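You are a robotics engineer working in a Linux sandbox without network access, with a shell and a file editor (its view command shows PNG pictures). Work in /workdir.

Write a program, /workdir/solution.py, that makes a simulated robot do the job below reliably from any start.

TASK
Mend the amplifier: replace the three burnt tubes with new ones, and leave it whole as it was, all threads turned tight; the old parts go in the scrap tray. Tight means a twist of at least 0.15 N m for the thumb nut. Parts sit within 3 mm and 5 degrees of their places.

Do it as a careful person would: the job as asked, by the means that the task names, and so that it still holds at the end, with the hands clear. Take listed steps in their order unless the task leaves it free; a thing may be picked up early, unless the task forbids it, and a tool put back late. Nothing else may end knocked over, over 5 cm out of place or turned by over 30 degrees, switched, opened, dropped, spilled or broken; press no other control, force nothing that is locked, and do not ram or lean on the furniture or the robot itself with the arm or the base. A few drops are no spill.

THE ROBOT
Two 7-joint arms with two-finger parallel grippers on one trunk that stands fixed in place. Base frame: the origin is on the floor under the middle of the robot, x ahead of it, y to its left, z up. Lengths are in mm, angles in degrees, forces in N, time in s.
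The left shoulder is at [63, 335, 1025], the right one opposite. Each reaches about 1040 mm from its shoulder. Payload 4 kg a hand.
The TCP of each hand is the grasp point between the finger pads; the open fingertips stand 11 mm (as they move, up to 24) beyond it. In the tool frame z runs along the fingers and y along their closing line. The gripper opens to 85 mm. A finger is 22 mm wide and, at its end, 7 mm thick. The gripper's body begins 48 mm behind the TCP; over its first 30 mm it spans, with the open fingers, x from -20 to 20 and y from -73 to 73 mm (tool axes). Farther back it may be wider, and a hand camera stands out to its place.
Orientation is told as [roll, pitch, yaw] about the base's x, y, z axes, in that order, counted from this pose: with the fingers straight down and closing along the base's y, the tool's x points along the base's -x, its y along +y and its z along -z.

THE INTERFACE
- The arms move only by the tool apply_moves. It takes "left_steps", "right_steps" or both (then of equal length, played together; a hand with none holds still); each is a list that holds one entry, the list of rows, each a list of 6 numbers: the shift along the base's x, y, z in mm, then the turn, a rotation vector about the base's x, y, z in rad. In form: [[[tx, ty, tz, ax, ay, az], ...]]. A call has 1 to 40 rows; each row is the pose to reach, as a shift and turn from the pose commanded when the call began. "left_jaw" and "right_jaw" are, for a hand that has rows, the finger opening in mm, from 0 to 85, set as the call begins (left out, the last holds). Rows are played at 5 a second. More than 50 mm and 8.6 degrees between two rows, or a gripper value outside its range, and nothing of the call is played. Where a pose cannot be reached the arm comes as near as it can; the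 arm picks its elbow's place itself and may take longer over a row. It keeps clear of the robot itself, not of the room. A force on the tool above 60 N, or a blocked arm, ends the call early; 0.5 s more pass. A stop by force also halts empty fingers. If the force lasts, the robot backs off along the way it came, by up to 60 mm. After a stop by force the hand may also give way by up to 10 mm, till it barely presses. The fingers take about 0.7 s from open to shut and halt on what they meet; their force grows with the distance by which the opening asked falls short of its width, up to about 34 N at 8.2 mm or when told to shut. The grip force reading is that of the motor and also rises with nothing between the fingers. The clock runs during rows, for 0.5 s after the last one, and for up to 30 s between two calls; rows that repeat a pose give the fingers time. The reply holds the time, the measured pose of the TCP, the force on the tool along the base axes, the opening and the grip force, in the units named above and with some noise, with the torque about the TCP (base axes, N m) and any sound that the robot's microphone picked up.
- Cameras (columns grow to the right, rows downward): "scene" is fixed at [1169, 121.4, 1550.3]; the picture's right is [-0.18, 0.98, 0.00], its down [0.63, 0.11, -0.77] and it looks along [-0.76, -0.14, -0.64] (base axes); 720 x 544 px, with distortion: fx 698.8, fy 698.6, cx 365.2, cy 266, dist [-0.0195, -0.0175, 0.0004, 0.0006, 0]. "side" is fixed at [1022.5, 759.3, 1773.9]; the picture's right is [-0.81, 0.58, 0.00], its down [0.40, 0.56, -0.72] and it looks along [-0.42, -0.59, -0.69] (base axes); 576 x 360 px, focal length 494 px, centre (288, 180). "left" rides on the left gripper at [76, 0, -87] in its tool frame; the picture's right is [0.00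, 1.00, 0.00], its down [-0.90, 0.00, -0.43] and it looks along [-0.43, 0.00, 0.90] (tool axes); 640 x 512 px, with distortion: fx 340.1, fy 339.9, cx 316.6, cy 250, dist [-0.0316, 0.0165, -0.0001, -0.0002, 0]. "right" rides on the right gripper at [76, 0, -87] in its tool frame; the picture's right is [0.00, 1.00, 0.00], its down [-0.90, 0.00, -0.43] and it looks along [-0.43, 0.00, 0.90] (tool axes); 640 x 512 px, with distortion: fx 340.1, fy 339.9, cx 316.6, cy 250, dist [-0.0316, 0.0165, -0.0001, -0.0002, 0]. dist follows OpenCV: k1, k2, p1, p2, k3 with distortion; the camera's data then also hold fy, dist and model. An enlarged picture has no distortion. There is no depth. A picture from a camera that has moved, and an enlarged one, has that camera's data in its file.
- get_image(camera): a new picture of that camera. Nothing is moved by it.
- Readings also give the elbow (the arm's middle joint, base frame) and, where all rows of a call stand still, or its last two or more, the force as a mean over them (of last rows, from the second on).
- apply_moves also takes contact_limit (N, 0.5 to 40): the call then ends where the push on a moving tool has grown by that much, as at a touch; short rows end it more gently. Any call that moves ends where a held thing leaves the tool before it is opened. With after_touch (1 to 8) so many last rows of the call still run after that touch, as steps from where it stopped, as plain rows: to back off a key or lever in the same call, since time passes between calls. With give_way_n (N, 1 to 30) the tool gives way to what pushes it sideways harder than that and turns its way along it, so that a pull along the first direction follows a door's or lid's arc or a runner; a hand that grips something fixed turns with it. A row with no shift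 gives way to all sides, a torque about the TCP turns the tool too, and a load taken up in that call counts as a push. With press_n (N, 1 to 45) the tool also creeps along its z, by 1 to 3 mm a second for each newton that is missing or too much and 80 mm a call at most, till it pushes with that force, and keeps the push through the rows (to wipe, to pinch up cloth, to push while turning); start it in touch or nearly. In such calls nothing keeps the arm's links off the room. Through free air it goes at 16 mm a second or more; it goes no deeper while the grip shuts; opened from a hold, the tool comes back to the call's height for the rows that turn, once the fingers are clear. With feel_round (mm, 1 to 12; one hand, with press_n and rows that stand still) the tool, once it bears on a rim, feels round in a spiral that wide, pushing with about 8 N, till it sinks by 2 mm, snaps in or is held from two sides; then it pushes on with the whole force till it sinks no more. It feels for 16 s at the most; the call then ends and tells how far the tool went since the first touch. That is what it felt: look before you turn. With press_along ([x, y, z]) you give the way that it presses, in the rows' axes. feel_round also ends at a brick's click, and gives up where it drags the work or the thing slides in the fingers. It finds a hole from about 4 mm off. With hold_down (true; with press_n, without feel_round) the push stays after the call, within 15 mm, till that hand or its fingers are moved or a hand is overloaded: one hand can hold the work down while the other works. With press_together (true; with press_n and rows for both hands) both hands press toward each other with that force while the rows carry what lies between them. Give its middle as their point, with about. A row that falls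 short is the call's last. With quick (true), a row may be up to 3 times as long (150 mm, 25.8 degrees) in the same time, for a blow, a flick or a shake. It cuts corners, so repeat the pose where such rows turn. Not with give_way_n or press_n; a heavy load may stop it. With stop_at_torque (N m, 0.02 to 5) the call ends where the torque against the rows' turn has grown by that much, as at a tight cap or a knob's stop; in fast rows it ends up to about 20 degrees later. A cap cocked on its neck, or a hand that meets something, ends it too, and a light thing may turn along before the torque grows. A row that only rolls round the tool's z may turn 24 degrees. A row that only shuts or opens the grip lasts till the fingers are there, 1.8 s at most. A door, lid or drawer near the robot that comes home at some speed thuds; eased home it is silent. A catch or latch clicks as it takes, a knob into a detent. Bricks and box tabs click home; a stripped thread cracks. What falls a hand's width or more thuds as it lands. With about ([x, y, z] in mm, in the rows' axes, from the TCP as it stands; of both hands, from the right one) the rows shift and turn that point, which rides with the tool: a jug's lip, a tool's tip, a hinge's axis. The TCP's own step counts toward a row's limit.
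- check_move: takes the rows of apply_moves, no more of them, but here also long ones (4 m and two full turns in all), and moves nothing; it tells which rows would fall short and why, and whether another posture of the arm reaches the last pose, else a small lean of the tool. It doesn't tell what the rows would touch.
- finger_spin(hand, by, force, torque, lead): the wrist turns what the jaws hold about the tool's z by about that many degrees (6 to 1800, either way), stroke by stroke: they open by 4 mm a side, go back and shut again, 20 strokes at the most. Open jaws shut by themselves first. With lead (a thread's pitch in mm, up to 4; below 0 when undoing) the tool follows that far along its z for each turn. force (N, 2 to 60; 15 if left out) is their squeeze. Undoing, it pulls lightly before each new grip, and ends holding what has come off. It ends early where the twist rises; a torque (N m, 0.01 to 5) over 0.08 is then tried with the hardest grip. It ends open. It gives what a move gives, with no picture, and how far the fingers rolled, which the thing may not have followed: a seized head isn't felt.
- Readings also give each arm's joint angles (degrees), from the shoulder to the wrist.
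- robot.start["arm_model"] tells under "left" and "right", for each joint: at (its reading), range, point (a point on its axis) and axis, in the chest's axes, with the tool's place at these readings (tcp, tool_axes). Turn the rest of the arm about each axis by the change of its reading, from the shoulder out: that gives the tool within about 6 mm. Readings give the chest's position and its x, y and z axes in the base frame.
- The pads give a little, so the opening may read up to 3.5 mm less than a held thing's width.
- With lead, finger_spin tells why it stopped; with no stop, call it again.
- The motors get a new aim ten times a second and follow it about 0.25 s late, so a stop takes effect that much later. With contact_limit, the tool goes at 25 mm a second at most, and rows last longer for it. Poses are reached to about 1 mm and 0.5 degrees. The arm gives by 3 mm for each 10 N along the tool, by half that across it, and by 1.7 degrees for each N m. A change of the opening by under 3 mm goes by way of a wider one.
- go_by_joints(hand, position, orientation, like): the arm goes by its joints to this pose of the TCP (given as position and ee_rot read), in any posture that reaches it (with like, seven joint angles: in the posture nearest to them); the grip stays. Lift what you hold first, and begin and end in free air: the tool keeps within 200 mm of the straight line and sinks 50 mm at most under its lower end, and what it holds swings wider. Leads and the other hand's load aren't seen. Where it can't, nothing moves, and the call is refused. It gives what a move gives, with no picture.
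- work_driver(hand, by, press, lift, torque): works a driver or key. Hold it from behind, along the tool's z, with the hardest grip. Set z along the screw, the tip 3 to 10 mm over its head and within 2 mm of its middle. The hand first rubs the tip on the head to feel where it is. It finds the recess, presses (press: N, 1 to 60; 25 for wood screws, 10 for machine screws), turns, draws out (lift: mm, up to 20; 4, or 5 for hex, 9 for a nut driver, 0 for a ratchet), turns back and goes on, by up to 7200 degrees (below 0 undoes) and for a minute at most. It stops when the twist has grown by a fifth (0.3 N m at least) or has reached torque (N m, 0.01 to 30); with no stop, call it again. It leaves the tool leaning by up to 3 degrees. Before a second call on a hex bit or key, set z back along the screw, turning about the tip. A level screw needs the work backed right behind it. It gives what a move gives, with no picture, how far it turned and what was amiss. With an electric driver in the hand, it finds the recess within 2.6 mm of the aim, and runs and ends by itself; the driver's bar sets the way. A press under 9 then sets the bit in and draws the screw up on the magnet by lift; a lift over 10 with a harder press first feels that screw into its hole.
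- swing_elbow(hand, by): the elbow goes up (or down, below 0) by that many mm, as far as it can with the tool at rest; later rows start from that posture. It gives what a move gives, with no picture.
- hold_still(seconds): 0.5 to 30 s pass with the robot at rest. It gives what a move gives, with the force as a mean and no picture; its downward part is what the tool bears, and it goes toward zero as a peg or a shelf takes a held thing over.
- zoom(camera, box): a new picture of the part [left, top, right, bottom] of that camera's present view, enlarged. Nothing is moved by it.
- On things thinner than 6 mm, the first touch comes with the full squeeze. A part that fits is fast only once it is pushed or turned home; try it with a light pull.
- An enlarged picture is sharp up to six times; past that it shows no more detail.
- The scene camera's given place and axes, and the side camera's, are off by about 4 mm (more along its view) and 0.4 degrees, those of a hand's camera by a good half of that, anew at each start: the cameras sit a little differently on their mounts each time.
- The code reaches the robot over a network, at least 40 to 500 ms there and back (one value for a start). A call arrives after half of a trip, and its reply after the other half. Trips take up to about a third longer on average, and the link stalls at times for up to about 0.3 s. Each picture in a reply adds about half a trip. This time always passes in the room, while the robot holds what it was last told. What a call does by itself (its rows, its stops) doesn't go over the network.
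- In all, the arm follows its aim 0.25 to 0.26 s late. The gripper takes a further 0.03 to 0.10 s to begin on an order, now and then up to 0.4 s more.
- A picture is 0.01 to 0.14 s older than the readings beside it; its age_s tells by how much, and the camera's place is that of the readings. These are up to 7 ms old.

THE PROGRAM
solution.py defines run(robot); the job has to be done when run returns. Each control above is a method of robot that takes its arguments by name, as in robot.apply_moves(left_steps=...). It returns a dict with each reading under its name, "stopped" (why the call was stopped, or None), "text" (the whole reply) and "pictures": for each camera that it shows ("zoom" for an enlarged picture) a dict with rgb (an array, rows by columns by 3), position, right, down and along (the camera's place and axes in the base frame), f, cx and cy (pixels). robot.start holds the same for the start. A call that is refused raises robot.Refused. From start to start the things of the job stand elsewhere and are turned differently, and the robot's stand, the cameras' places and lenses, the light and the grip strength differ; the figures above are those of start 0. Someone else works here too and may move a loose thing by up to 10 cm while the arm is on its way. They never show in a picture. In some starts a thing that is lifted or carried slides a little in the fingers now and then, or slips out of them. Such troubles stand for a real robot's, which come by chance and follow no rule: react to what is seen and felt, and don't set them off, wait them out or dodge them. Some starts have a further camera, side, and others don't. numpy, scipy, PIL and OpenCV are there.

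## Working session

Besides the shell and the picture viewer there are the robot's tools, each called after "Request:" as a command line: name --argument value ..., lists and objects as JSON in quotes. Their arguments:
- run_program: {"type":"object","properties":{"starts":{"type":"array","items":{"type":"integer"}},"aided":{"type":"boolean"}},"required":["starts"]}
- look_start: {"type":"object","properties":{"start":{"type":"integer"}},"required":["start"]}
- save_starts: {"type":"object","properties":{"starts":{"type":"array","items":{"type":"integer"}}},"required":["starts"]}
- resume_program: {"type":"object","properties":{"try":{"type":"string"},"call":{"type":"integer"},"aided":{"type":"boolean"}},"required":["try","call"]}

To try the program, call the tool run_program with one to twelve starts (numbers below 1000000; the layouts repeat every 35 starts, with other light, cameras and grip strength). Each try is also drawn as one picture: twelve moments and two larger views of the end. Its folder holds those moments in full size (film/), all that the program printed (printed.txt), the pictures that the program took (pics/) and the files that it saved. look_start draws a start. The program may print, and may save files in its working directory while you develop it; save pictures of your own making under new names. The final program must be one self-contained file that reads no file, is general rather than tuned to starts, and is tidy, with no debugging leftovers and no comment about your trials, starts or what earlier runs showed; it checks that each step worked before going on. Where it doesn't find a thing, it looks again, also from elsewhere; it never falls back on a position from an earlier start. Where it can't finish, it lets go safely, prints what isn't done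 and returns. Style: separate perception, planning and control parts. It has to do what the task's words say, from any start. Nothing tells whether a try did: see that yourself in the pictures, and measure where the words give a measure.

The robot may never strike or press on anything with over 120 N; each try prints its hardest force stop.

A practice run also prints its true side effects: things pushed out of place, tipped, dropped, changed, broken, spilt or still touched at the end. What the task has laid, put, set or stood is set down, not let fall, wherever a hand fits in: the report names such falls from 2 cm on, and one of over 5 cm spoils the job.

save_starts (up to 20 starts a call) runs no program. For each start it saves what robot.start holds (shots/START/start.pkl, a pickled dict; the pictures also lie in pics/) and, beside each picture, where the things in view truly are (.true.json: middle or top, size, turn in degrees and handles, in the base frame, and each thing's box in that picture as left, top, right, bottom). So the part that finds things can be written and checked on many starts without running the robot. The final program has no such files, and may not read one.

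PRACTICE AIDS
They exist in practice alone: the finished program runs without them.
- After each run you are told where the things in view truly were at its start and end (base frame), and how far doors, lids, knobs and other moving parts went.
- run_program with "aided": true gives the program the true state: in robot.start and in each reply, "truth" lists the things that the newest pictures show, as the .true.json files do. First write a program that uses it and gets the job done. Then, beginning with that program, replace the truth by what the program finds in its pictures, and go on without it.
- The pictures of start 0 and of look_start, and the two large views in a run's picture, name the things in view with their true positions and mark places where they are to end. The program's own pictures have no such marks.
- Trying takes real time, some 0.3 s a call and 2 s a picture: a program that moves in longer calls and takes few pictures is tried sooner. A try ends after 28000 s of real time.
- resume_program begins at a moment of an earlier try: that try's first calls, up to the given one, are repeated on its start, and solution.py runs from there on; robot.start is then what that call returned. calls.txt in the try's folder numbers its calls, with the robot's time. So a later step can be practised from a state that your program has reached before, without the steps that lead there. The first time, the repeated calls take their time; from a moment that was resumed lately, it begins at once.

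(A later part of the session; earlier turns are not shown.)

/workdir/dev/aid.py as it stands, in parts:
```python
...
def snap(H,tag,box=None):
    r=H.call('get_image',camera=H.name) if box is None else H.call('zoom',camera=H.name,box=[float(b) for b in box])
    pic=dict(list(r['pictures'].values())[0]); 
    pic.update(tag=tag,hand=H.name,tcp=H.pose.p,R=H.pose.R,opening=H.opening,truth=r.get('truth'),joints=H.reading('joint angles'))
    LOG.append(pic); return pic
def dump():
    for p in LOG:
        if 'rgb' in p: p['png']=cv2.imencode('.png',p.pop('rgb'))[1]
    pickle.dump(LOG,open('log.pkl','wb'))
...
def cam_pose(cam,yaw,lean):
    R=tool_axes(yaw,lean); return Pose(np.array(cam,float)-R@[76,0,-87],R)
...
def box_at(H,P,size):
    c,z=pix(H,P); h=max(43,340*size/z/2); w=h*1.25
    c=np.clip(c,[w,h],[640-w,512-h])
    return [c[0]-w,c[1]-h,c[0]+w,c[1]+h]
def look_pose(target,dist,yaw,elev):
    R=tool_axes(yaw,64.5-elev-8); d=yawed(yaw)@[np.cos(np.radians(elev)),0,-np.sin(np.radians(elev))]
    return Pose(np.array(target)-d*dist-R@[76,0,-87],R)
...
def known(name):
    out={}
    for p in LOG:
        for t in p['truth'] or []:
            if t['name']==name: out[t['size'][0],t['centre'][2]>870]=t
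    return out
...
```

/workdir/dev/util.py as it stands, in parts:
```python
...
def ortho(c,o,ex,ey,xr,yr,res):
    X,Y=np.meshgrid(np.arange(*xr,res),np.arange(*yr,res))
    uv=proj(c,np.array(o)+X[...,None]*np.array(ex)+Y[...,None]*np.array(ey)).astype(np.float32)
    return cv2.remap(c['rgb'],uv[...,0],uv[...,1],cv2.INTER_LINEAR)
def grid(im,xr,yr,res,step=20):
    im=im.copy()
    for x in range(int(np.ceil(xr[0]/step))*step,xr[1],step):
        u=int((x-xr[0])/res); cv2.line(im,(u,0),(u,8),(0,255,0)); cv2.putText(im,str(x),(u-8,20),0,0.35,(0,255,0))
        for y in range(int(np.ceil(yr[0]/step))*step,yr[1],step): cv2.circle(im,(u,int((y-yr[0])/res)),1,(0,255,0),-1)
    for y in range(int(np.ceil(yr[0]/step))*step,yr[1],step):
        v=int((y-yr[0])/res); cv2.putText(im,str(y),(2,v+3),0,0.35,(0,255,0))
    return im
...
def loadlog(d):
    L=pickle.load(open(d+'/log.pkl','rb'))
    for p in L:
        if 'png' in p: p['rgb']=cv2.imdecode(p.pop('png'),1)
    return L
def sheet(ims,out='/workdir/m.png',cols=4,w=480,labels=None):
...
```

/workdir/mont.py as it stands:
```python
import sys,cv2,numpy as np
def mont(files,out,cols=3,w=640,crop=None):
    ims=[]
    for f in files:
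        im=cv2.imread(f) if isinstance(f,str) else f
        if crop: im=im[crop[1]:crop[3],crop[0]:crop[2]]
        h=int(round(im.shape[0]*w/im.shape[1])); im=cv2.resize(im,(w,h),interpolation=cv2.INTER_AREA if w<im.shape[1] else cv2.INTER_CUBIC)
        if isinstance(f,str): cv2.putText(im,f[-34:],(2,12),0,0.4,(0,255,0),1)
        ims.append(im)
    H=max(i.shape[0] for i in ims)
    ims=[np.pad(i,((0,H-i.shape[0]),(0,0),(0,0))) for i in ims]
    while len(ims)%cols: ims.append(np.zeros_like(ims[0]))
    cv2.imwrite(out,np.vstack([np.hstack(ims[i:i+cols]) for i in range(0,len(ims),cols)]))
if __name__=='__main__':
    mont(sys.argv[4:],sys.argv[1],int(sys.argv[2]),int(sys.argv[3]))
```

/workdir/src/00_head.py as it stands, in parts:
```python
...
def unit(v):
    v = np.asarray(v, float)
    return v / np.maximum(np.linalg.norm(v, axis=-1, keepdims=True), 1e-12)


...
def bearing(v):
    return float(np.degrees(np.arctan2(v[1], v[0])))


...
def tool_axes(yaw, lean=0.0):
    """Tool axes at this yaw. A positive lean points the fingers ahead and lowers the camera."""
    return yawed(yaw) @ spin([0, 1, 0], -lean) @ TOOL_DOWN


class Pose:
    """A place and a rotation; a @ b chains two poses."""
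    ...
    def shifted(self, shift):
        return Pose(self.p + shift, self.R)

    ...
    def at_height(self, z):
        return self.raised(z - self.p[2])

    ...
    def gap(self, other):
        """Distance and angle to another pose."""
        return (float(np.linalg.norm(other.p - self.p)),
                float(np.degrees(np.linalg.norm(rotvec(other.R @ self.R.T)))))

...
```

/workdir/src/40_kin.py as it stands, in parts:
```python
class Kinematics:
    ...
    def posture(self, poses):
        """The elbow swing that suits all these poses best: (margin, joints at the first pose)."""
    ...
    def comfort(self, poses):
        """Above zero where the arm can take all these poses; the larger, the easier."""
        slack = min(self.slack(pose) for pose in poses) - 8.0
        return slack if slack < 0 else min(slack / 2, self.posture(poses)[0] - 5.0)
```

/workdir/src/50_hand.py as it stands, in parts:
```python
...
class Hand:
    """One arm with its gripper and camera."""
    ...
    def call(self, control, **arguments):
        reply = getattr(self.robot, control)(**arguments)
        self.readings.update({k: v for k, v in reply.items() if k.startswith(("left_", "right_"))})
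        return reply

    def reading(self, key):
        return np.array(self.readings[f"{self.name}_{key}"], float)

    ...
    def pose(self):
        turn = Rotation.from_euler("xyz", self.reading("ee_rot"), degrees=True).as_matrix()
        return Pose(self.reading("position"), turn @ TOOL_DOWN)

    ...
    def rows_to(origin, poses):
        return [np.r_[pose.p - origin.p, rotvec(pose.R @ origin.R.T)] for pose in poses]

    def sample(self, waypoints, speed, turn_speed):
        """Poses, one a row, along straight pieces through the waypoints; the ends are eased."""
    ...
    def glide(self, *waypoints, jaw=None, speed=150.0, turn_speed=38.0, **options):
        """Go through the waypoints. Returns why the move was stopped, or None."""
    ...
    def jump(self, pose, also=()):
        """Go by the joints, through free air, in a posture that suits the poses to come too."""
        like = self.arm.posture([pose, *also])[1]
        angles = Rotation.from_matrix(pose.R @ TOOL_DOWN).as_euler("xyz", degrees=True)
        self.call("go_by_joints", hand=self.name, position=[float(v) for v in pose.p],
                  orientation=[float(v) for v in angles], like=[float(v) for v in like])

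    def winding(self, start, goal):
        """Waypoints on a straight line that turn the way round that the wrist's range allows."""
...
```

View /workdir/m.png

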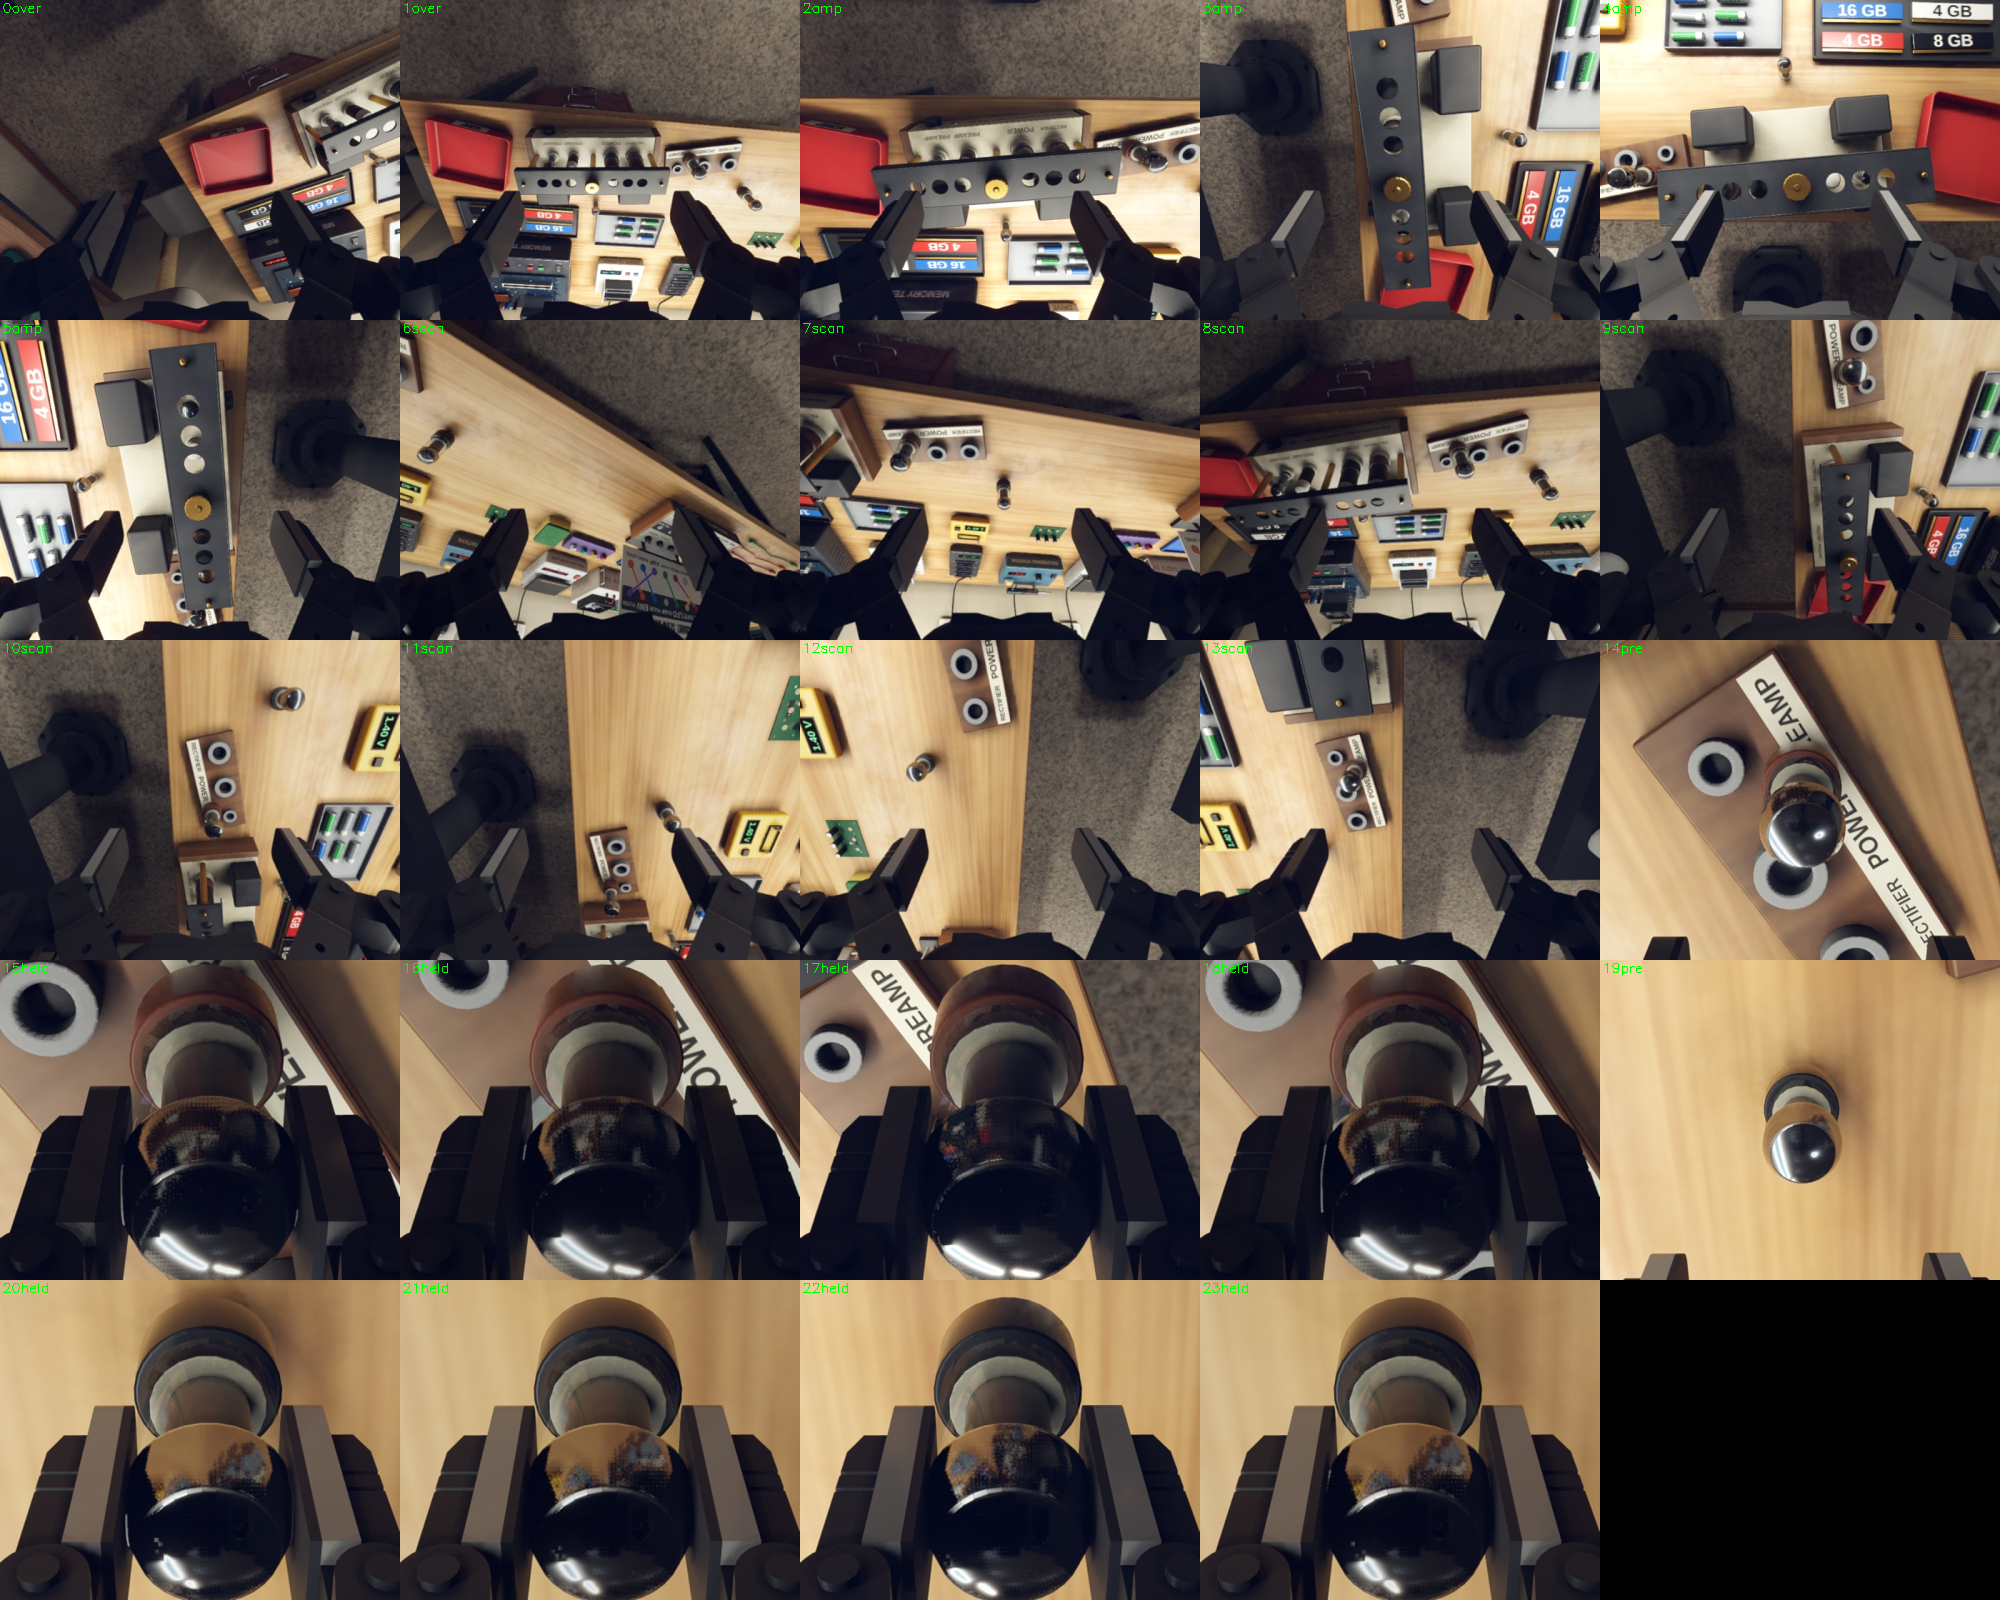

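```bash
cd /workdir && ls runs/003_start0/pics | grep png; python3 -c "
import sys; sys.path.insert(0,'dev')
from util import *
L=loadlog('runs/011_start4')
print([(i,p['tag']) for i,p in enumerate(L)])
L=[p for p in L if p['tag'] in('pre','held0','held1','in')]
L=[p for p in L if 'dist' not in p]
sheet([p['rgb'] for p in L],cols=4,w=480,labels=[str(i)+p['tag'] for i,p in enumerate(L)])
"; python3 mont.py m2.png 4 480 runs/003_start0/pics/*zoom*.png
```

```text
000_left.png
000_right.png
000_scene.png
000_side.png
004_right.png
005_zoom.png
006_zoom.png
008_right.png
009_zoom.png
010_zoom.png
012_right.png
013_zoom.png
014_zoom.png
018_zoom.png
021_zoom.png
023_zoom.png
025_zoom.png
028_zoom.png
030_zoom.png
[(0, 'pre'), (1, 'pre'), (2, 'held0'), (3, 'held1'), (4, 'hover'), (5, 'in'), (6, 'done'), (7, 'pre'), (8, 'pre'), (9, 'held0'), (10, 'held1'), (11, 'hover'), (12, 'in'), (13, 'done'), (14, 'pre'), (15, 'pre'), (16, 'held0'), (17, 'held1'), (18, 'hover'), (19, 'in'), (20, 'done')]
```

View /workdir/m.png

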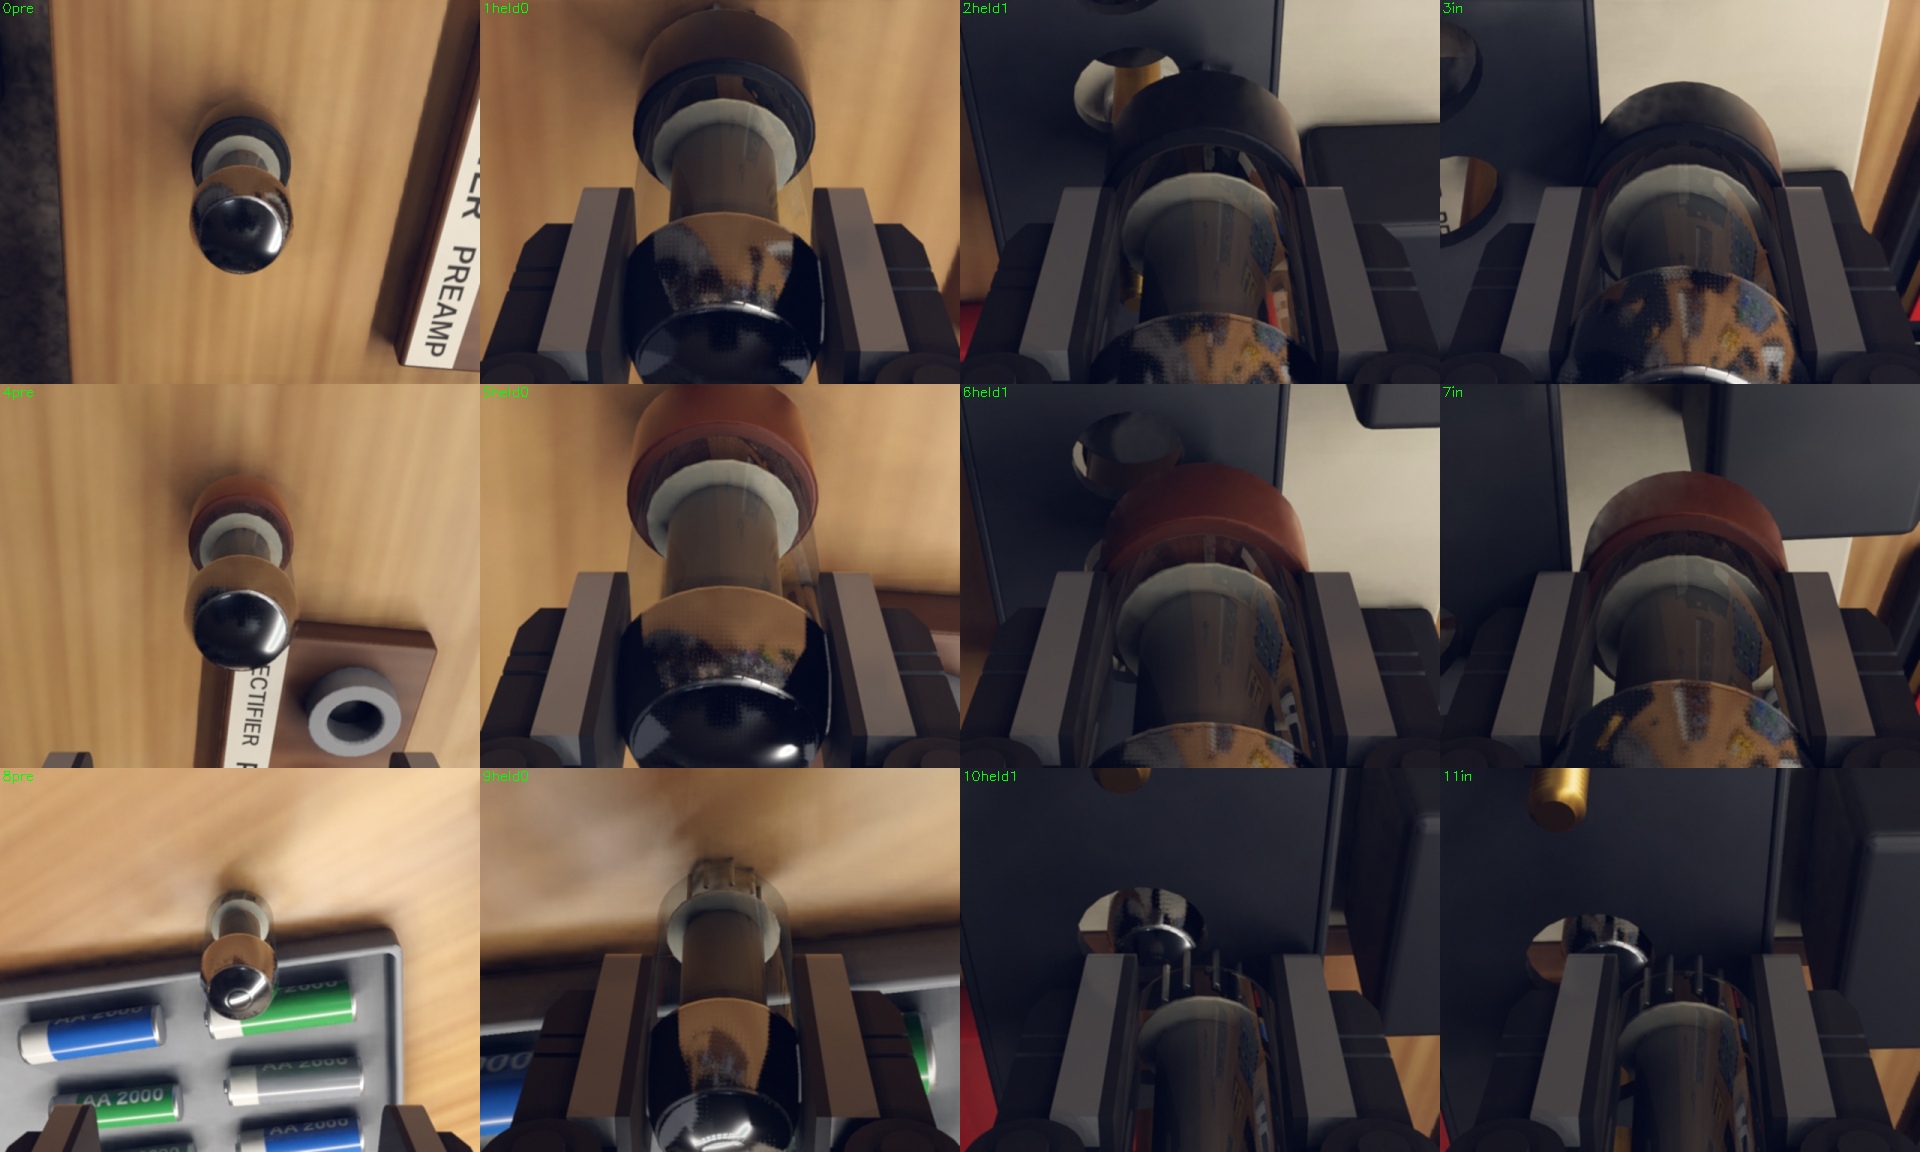

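View /workdir/m2.png

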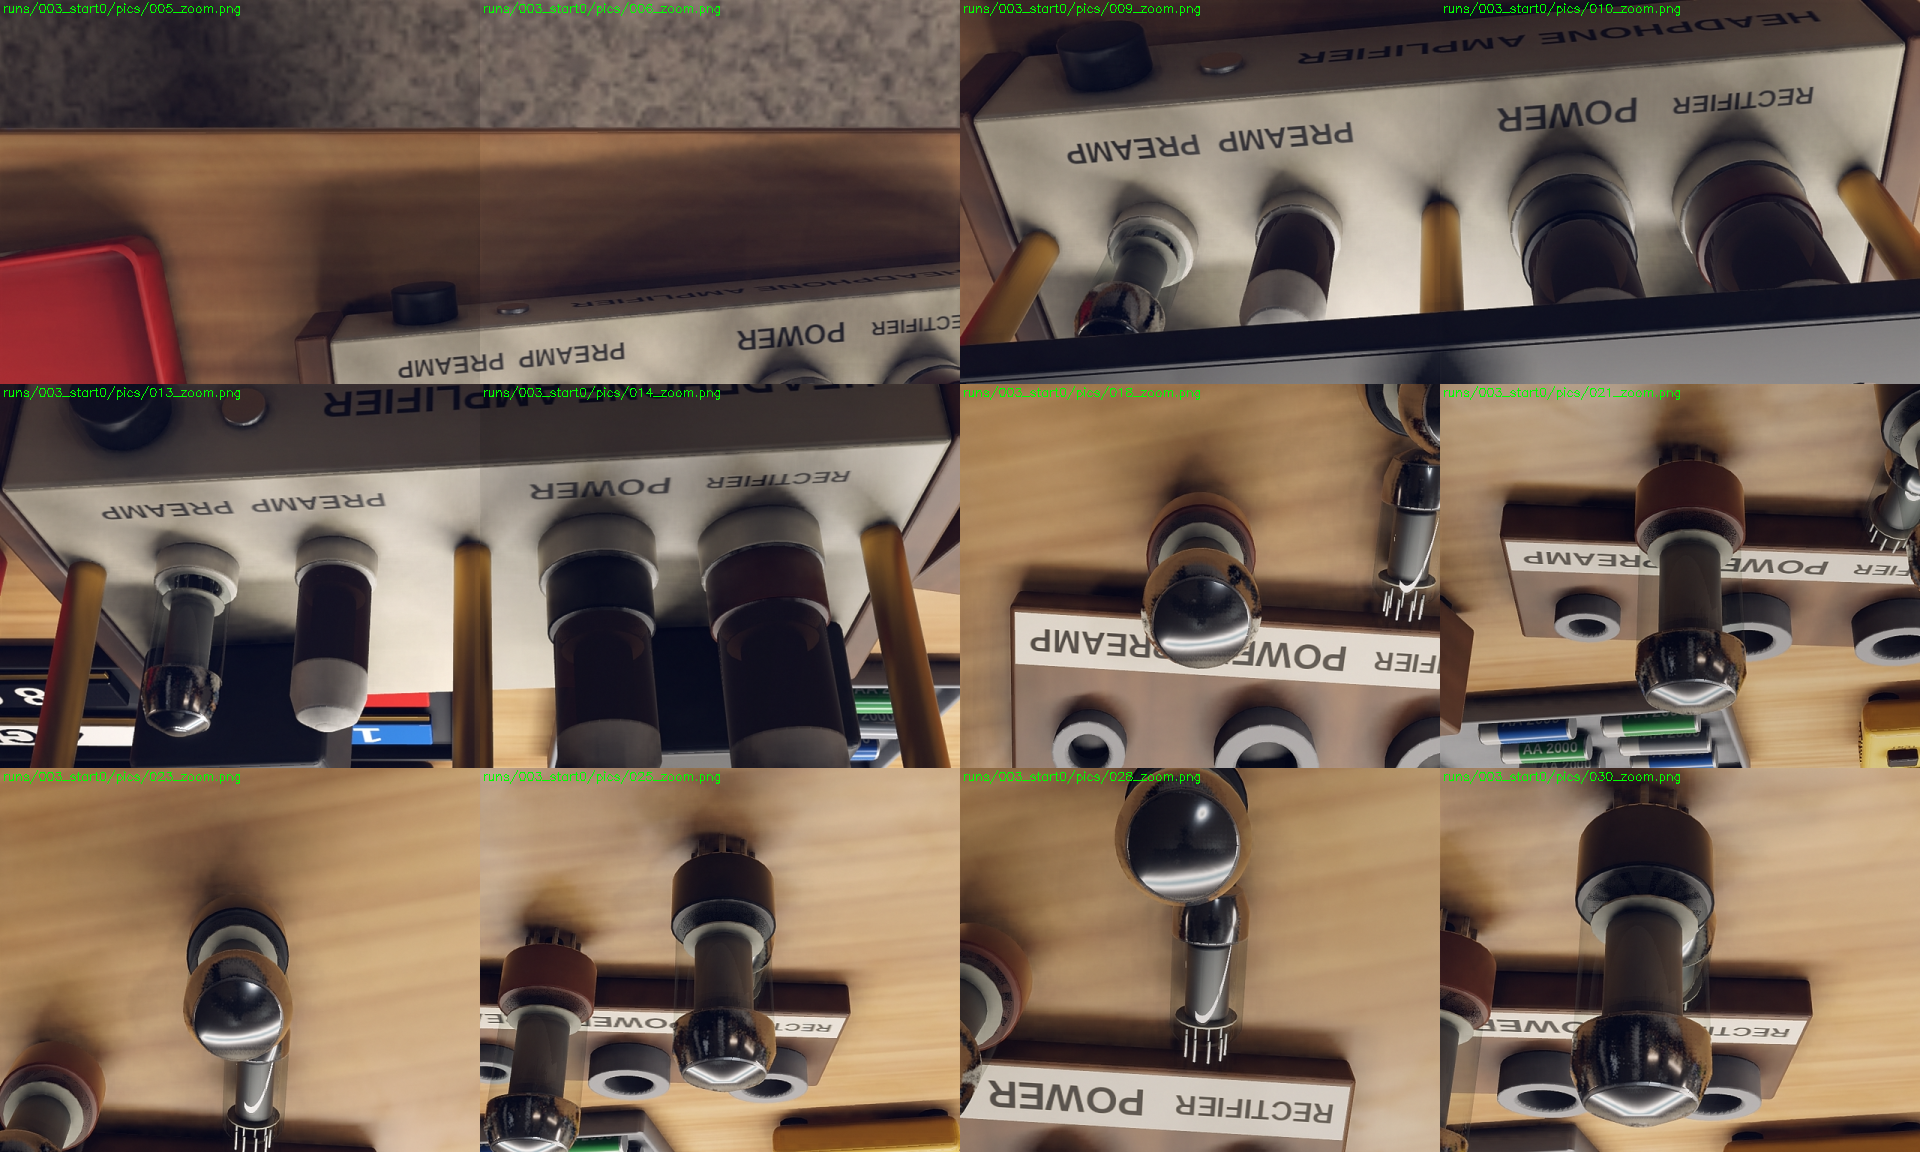

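```bash
cd /workdir && python3 -c "
import sys; sys.path.insert(0,'dev')
from util import *
L=loadlog('runs/009_start5')
ims=[]
for i,z in [(4,897),(3,897),(5,897),(4,850)]:
    p=L[i]
    t={t['name']:t for t in p['truth']}
    a=np.radians(t['tube guard']['yaw']+90); c=t['tube guard']['centre']
    v=np.array([np.cos(a),np.sin(a),0]);u=np.array([-v[1],v[0],0])
    im=ortho(p,[c[0],c[1],z],u,v,(-150,150),(-60,130),1/3)
    ims.append(grid(im,(-150,150),(-60,130),1/3,10 if 0 else 20))
sheet(ims,cols=2,w=900)
"
```

```text
(no output)
```

View /workdir/m.png

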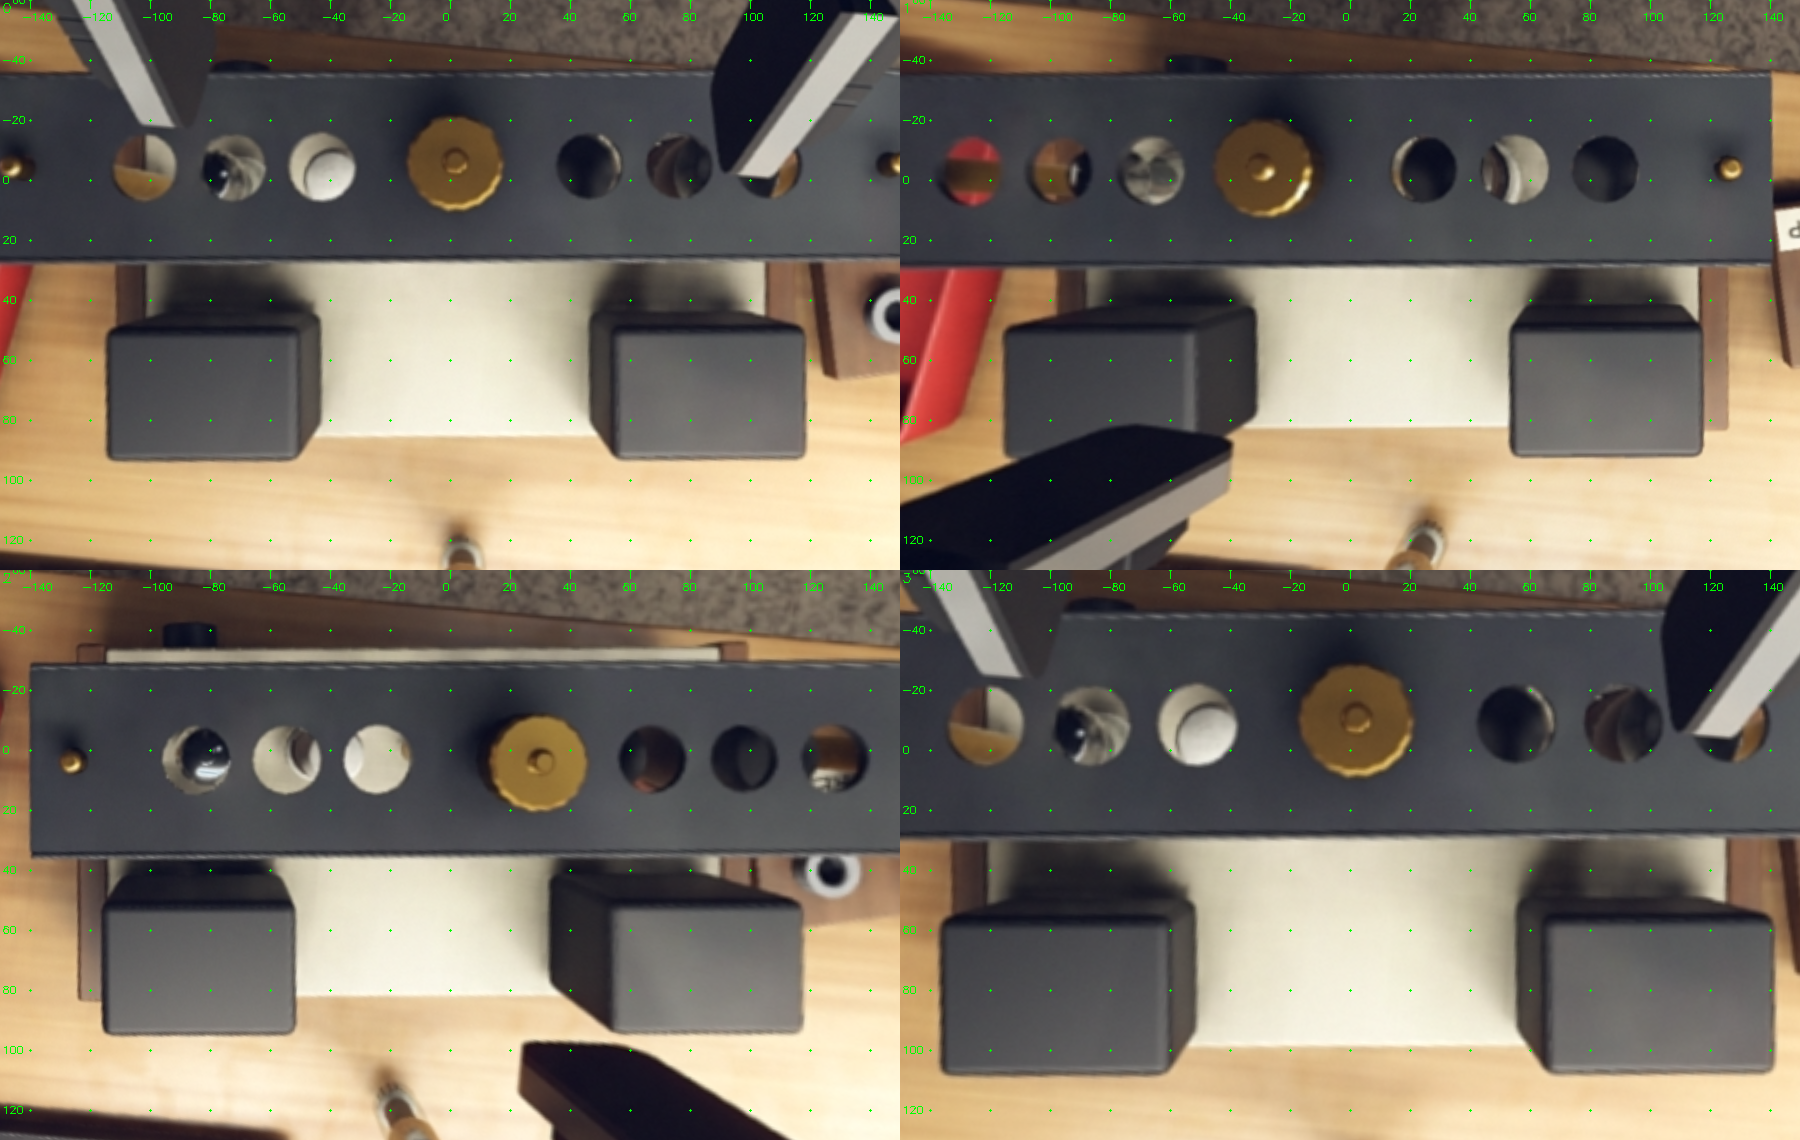

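```bash
cd /workdir && cat >> dev/aid.py <<'EOF'
def goto(H,P):
    way=H.winding(H.pose,P); poses=H.sample(way,200,40)
    ok=len(poses)<=40 and abs(H.arm.posture([P])[1][6]-H.reading('joint angles')[6])<160
    if ok:
        r=H.call('check_move',**{H.name+'_steps':[[[float(v) for v in row] for row in H.rows_to(H.pose,poses)]]})
        ok='every row is in reach' in r['text']
    if ok: H.glide(*way,speed=200,turn_speed=40)
    if not ok or H.pose.gap(P)[0]>8 or H.pose.gap(P)[1]>4:
        try: H.jump(P)
        except Exception as e: print('refused',H.name,P.p,str(e)[:200])
    return ok
EOF
cat > dev/c4.py <<'EOF'
def run(robot):
    rd=dict(robot.start); L=Hand(robot,'left',rd); R=Hand(robot,'right',rd)
    try:
        L.glide(L.pose.at_height(1170)); goto(L,Pose([350,450,1150],tool_axes(40)))
        R.glide(R.pose.at_height(1170))
        for c,y,l in [([420,-300,1230],-10,10),([400,-60,1230],20,10)]:
            goto(R,cam_pose(c,y,l)); snap(R,'over')
        N=np.array(list(known('tube guard').values())[0]['centre'])+[0,0,6]; ay=list(known('tube guard').values())[0]['yaw']+90
        def calib(H):
            for y,es in [(0,[60,50,40]),(90,[70,60,50,90,100,110,120]),(180,[95,105,115,125]),(270,[70,60,50,90,100,110,120])][::1 if H is L else -1]:
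                for e in es:
                    P=look_pose(N,200,ay+y,e)
                    if H.arm.comfort([P])>3 and P.p[2]>1010: break
                else: print('no view',H.name,y); continue
                t0=H.call('hold_still',seconds=0.5)['time_s'] if 0 else 0
                print(H.name,y,e,goto(H,P),H.pose.gap(P)); snap(H,'guard')
        calib(R)
        def scan(H,c,y,l):
            P=cam_pose(c,y,l)
            for k in range(12):
                if H.arm.comfort([P])>3: break
                P=P.shifted(unit((H.arm.shoulder-P.p)*[1,1,0])*15)
            print('scan',k,goto(H,P),H.pose.gap(P))
            snap(H,'scan');snap(H,'scanz',[0,20,330,284]);snap(H,'scanz',[310,20,640,284])
        ys=N[1]
        scan(R,[650,ys-200,1130],75,20)
        goto(R,Pose([380,-420,1130],tool_axes(-50)))
        scan(L,[420,ys+430,1110],15,18);scan(L,[420,ys+230,1110],5,18)
        calib(L)
        scan(L,[660,ys+330,1120],-80,10);scan(L,[620,ys+540,1110],-90,10);scan(L,[620,ys+170,1130],90,10)
        ts=[t for k,t in known('tube').items() if not k[1]]
        for t in ts:
            c=np.array(t['centre']); b=bearing(c-L.arm.shoulder); n=0
            for y,e in [(b+50,55),(b+110,60),(b+180,115),(b+180,125),(b+30,40),(b+180,135)]:
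                P=look_pose(c,240,y,e)
                if L.arm.comfort([P])<3 or P.p[2]<(1010 if np.hypot(*(P.p-N)[:2])<260 else 940): continue
                a=L.pose
                if min(a.p[2],P.p[2])<1050:
                    L.glide(a.at_height(max(a.p[2],1050)));goto(L,P.at_height(max(P.p[2],1050)));L.glide(P)
                else: goto(L,P)
                snap(L,'tube',box_at(L,c,130)); n+=1
                if n==2: break
        print('t',robot.hold_still(seconds=0.5)['time_s'])
    finally: dump()
EOF
cat src/00_head.py src/40_kin.py src/50_hand.py dev/aid.py dev/c4.py > solution.py; df -h /workdir | tail -1; du -sh runs
```

```text
/dev/vda        252G  1.8G   80G   3% /
200M	runs
```

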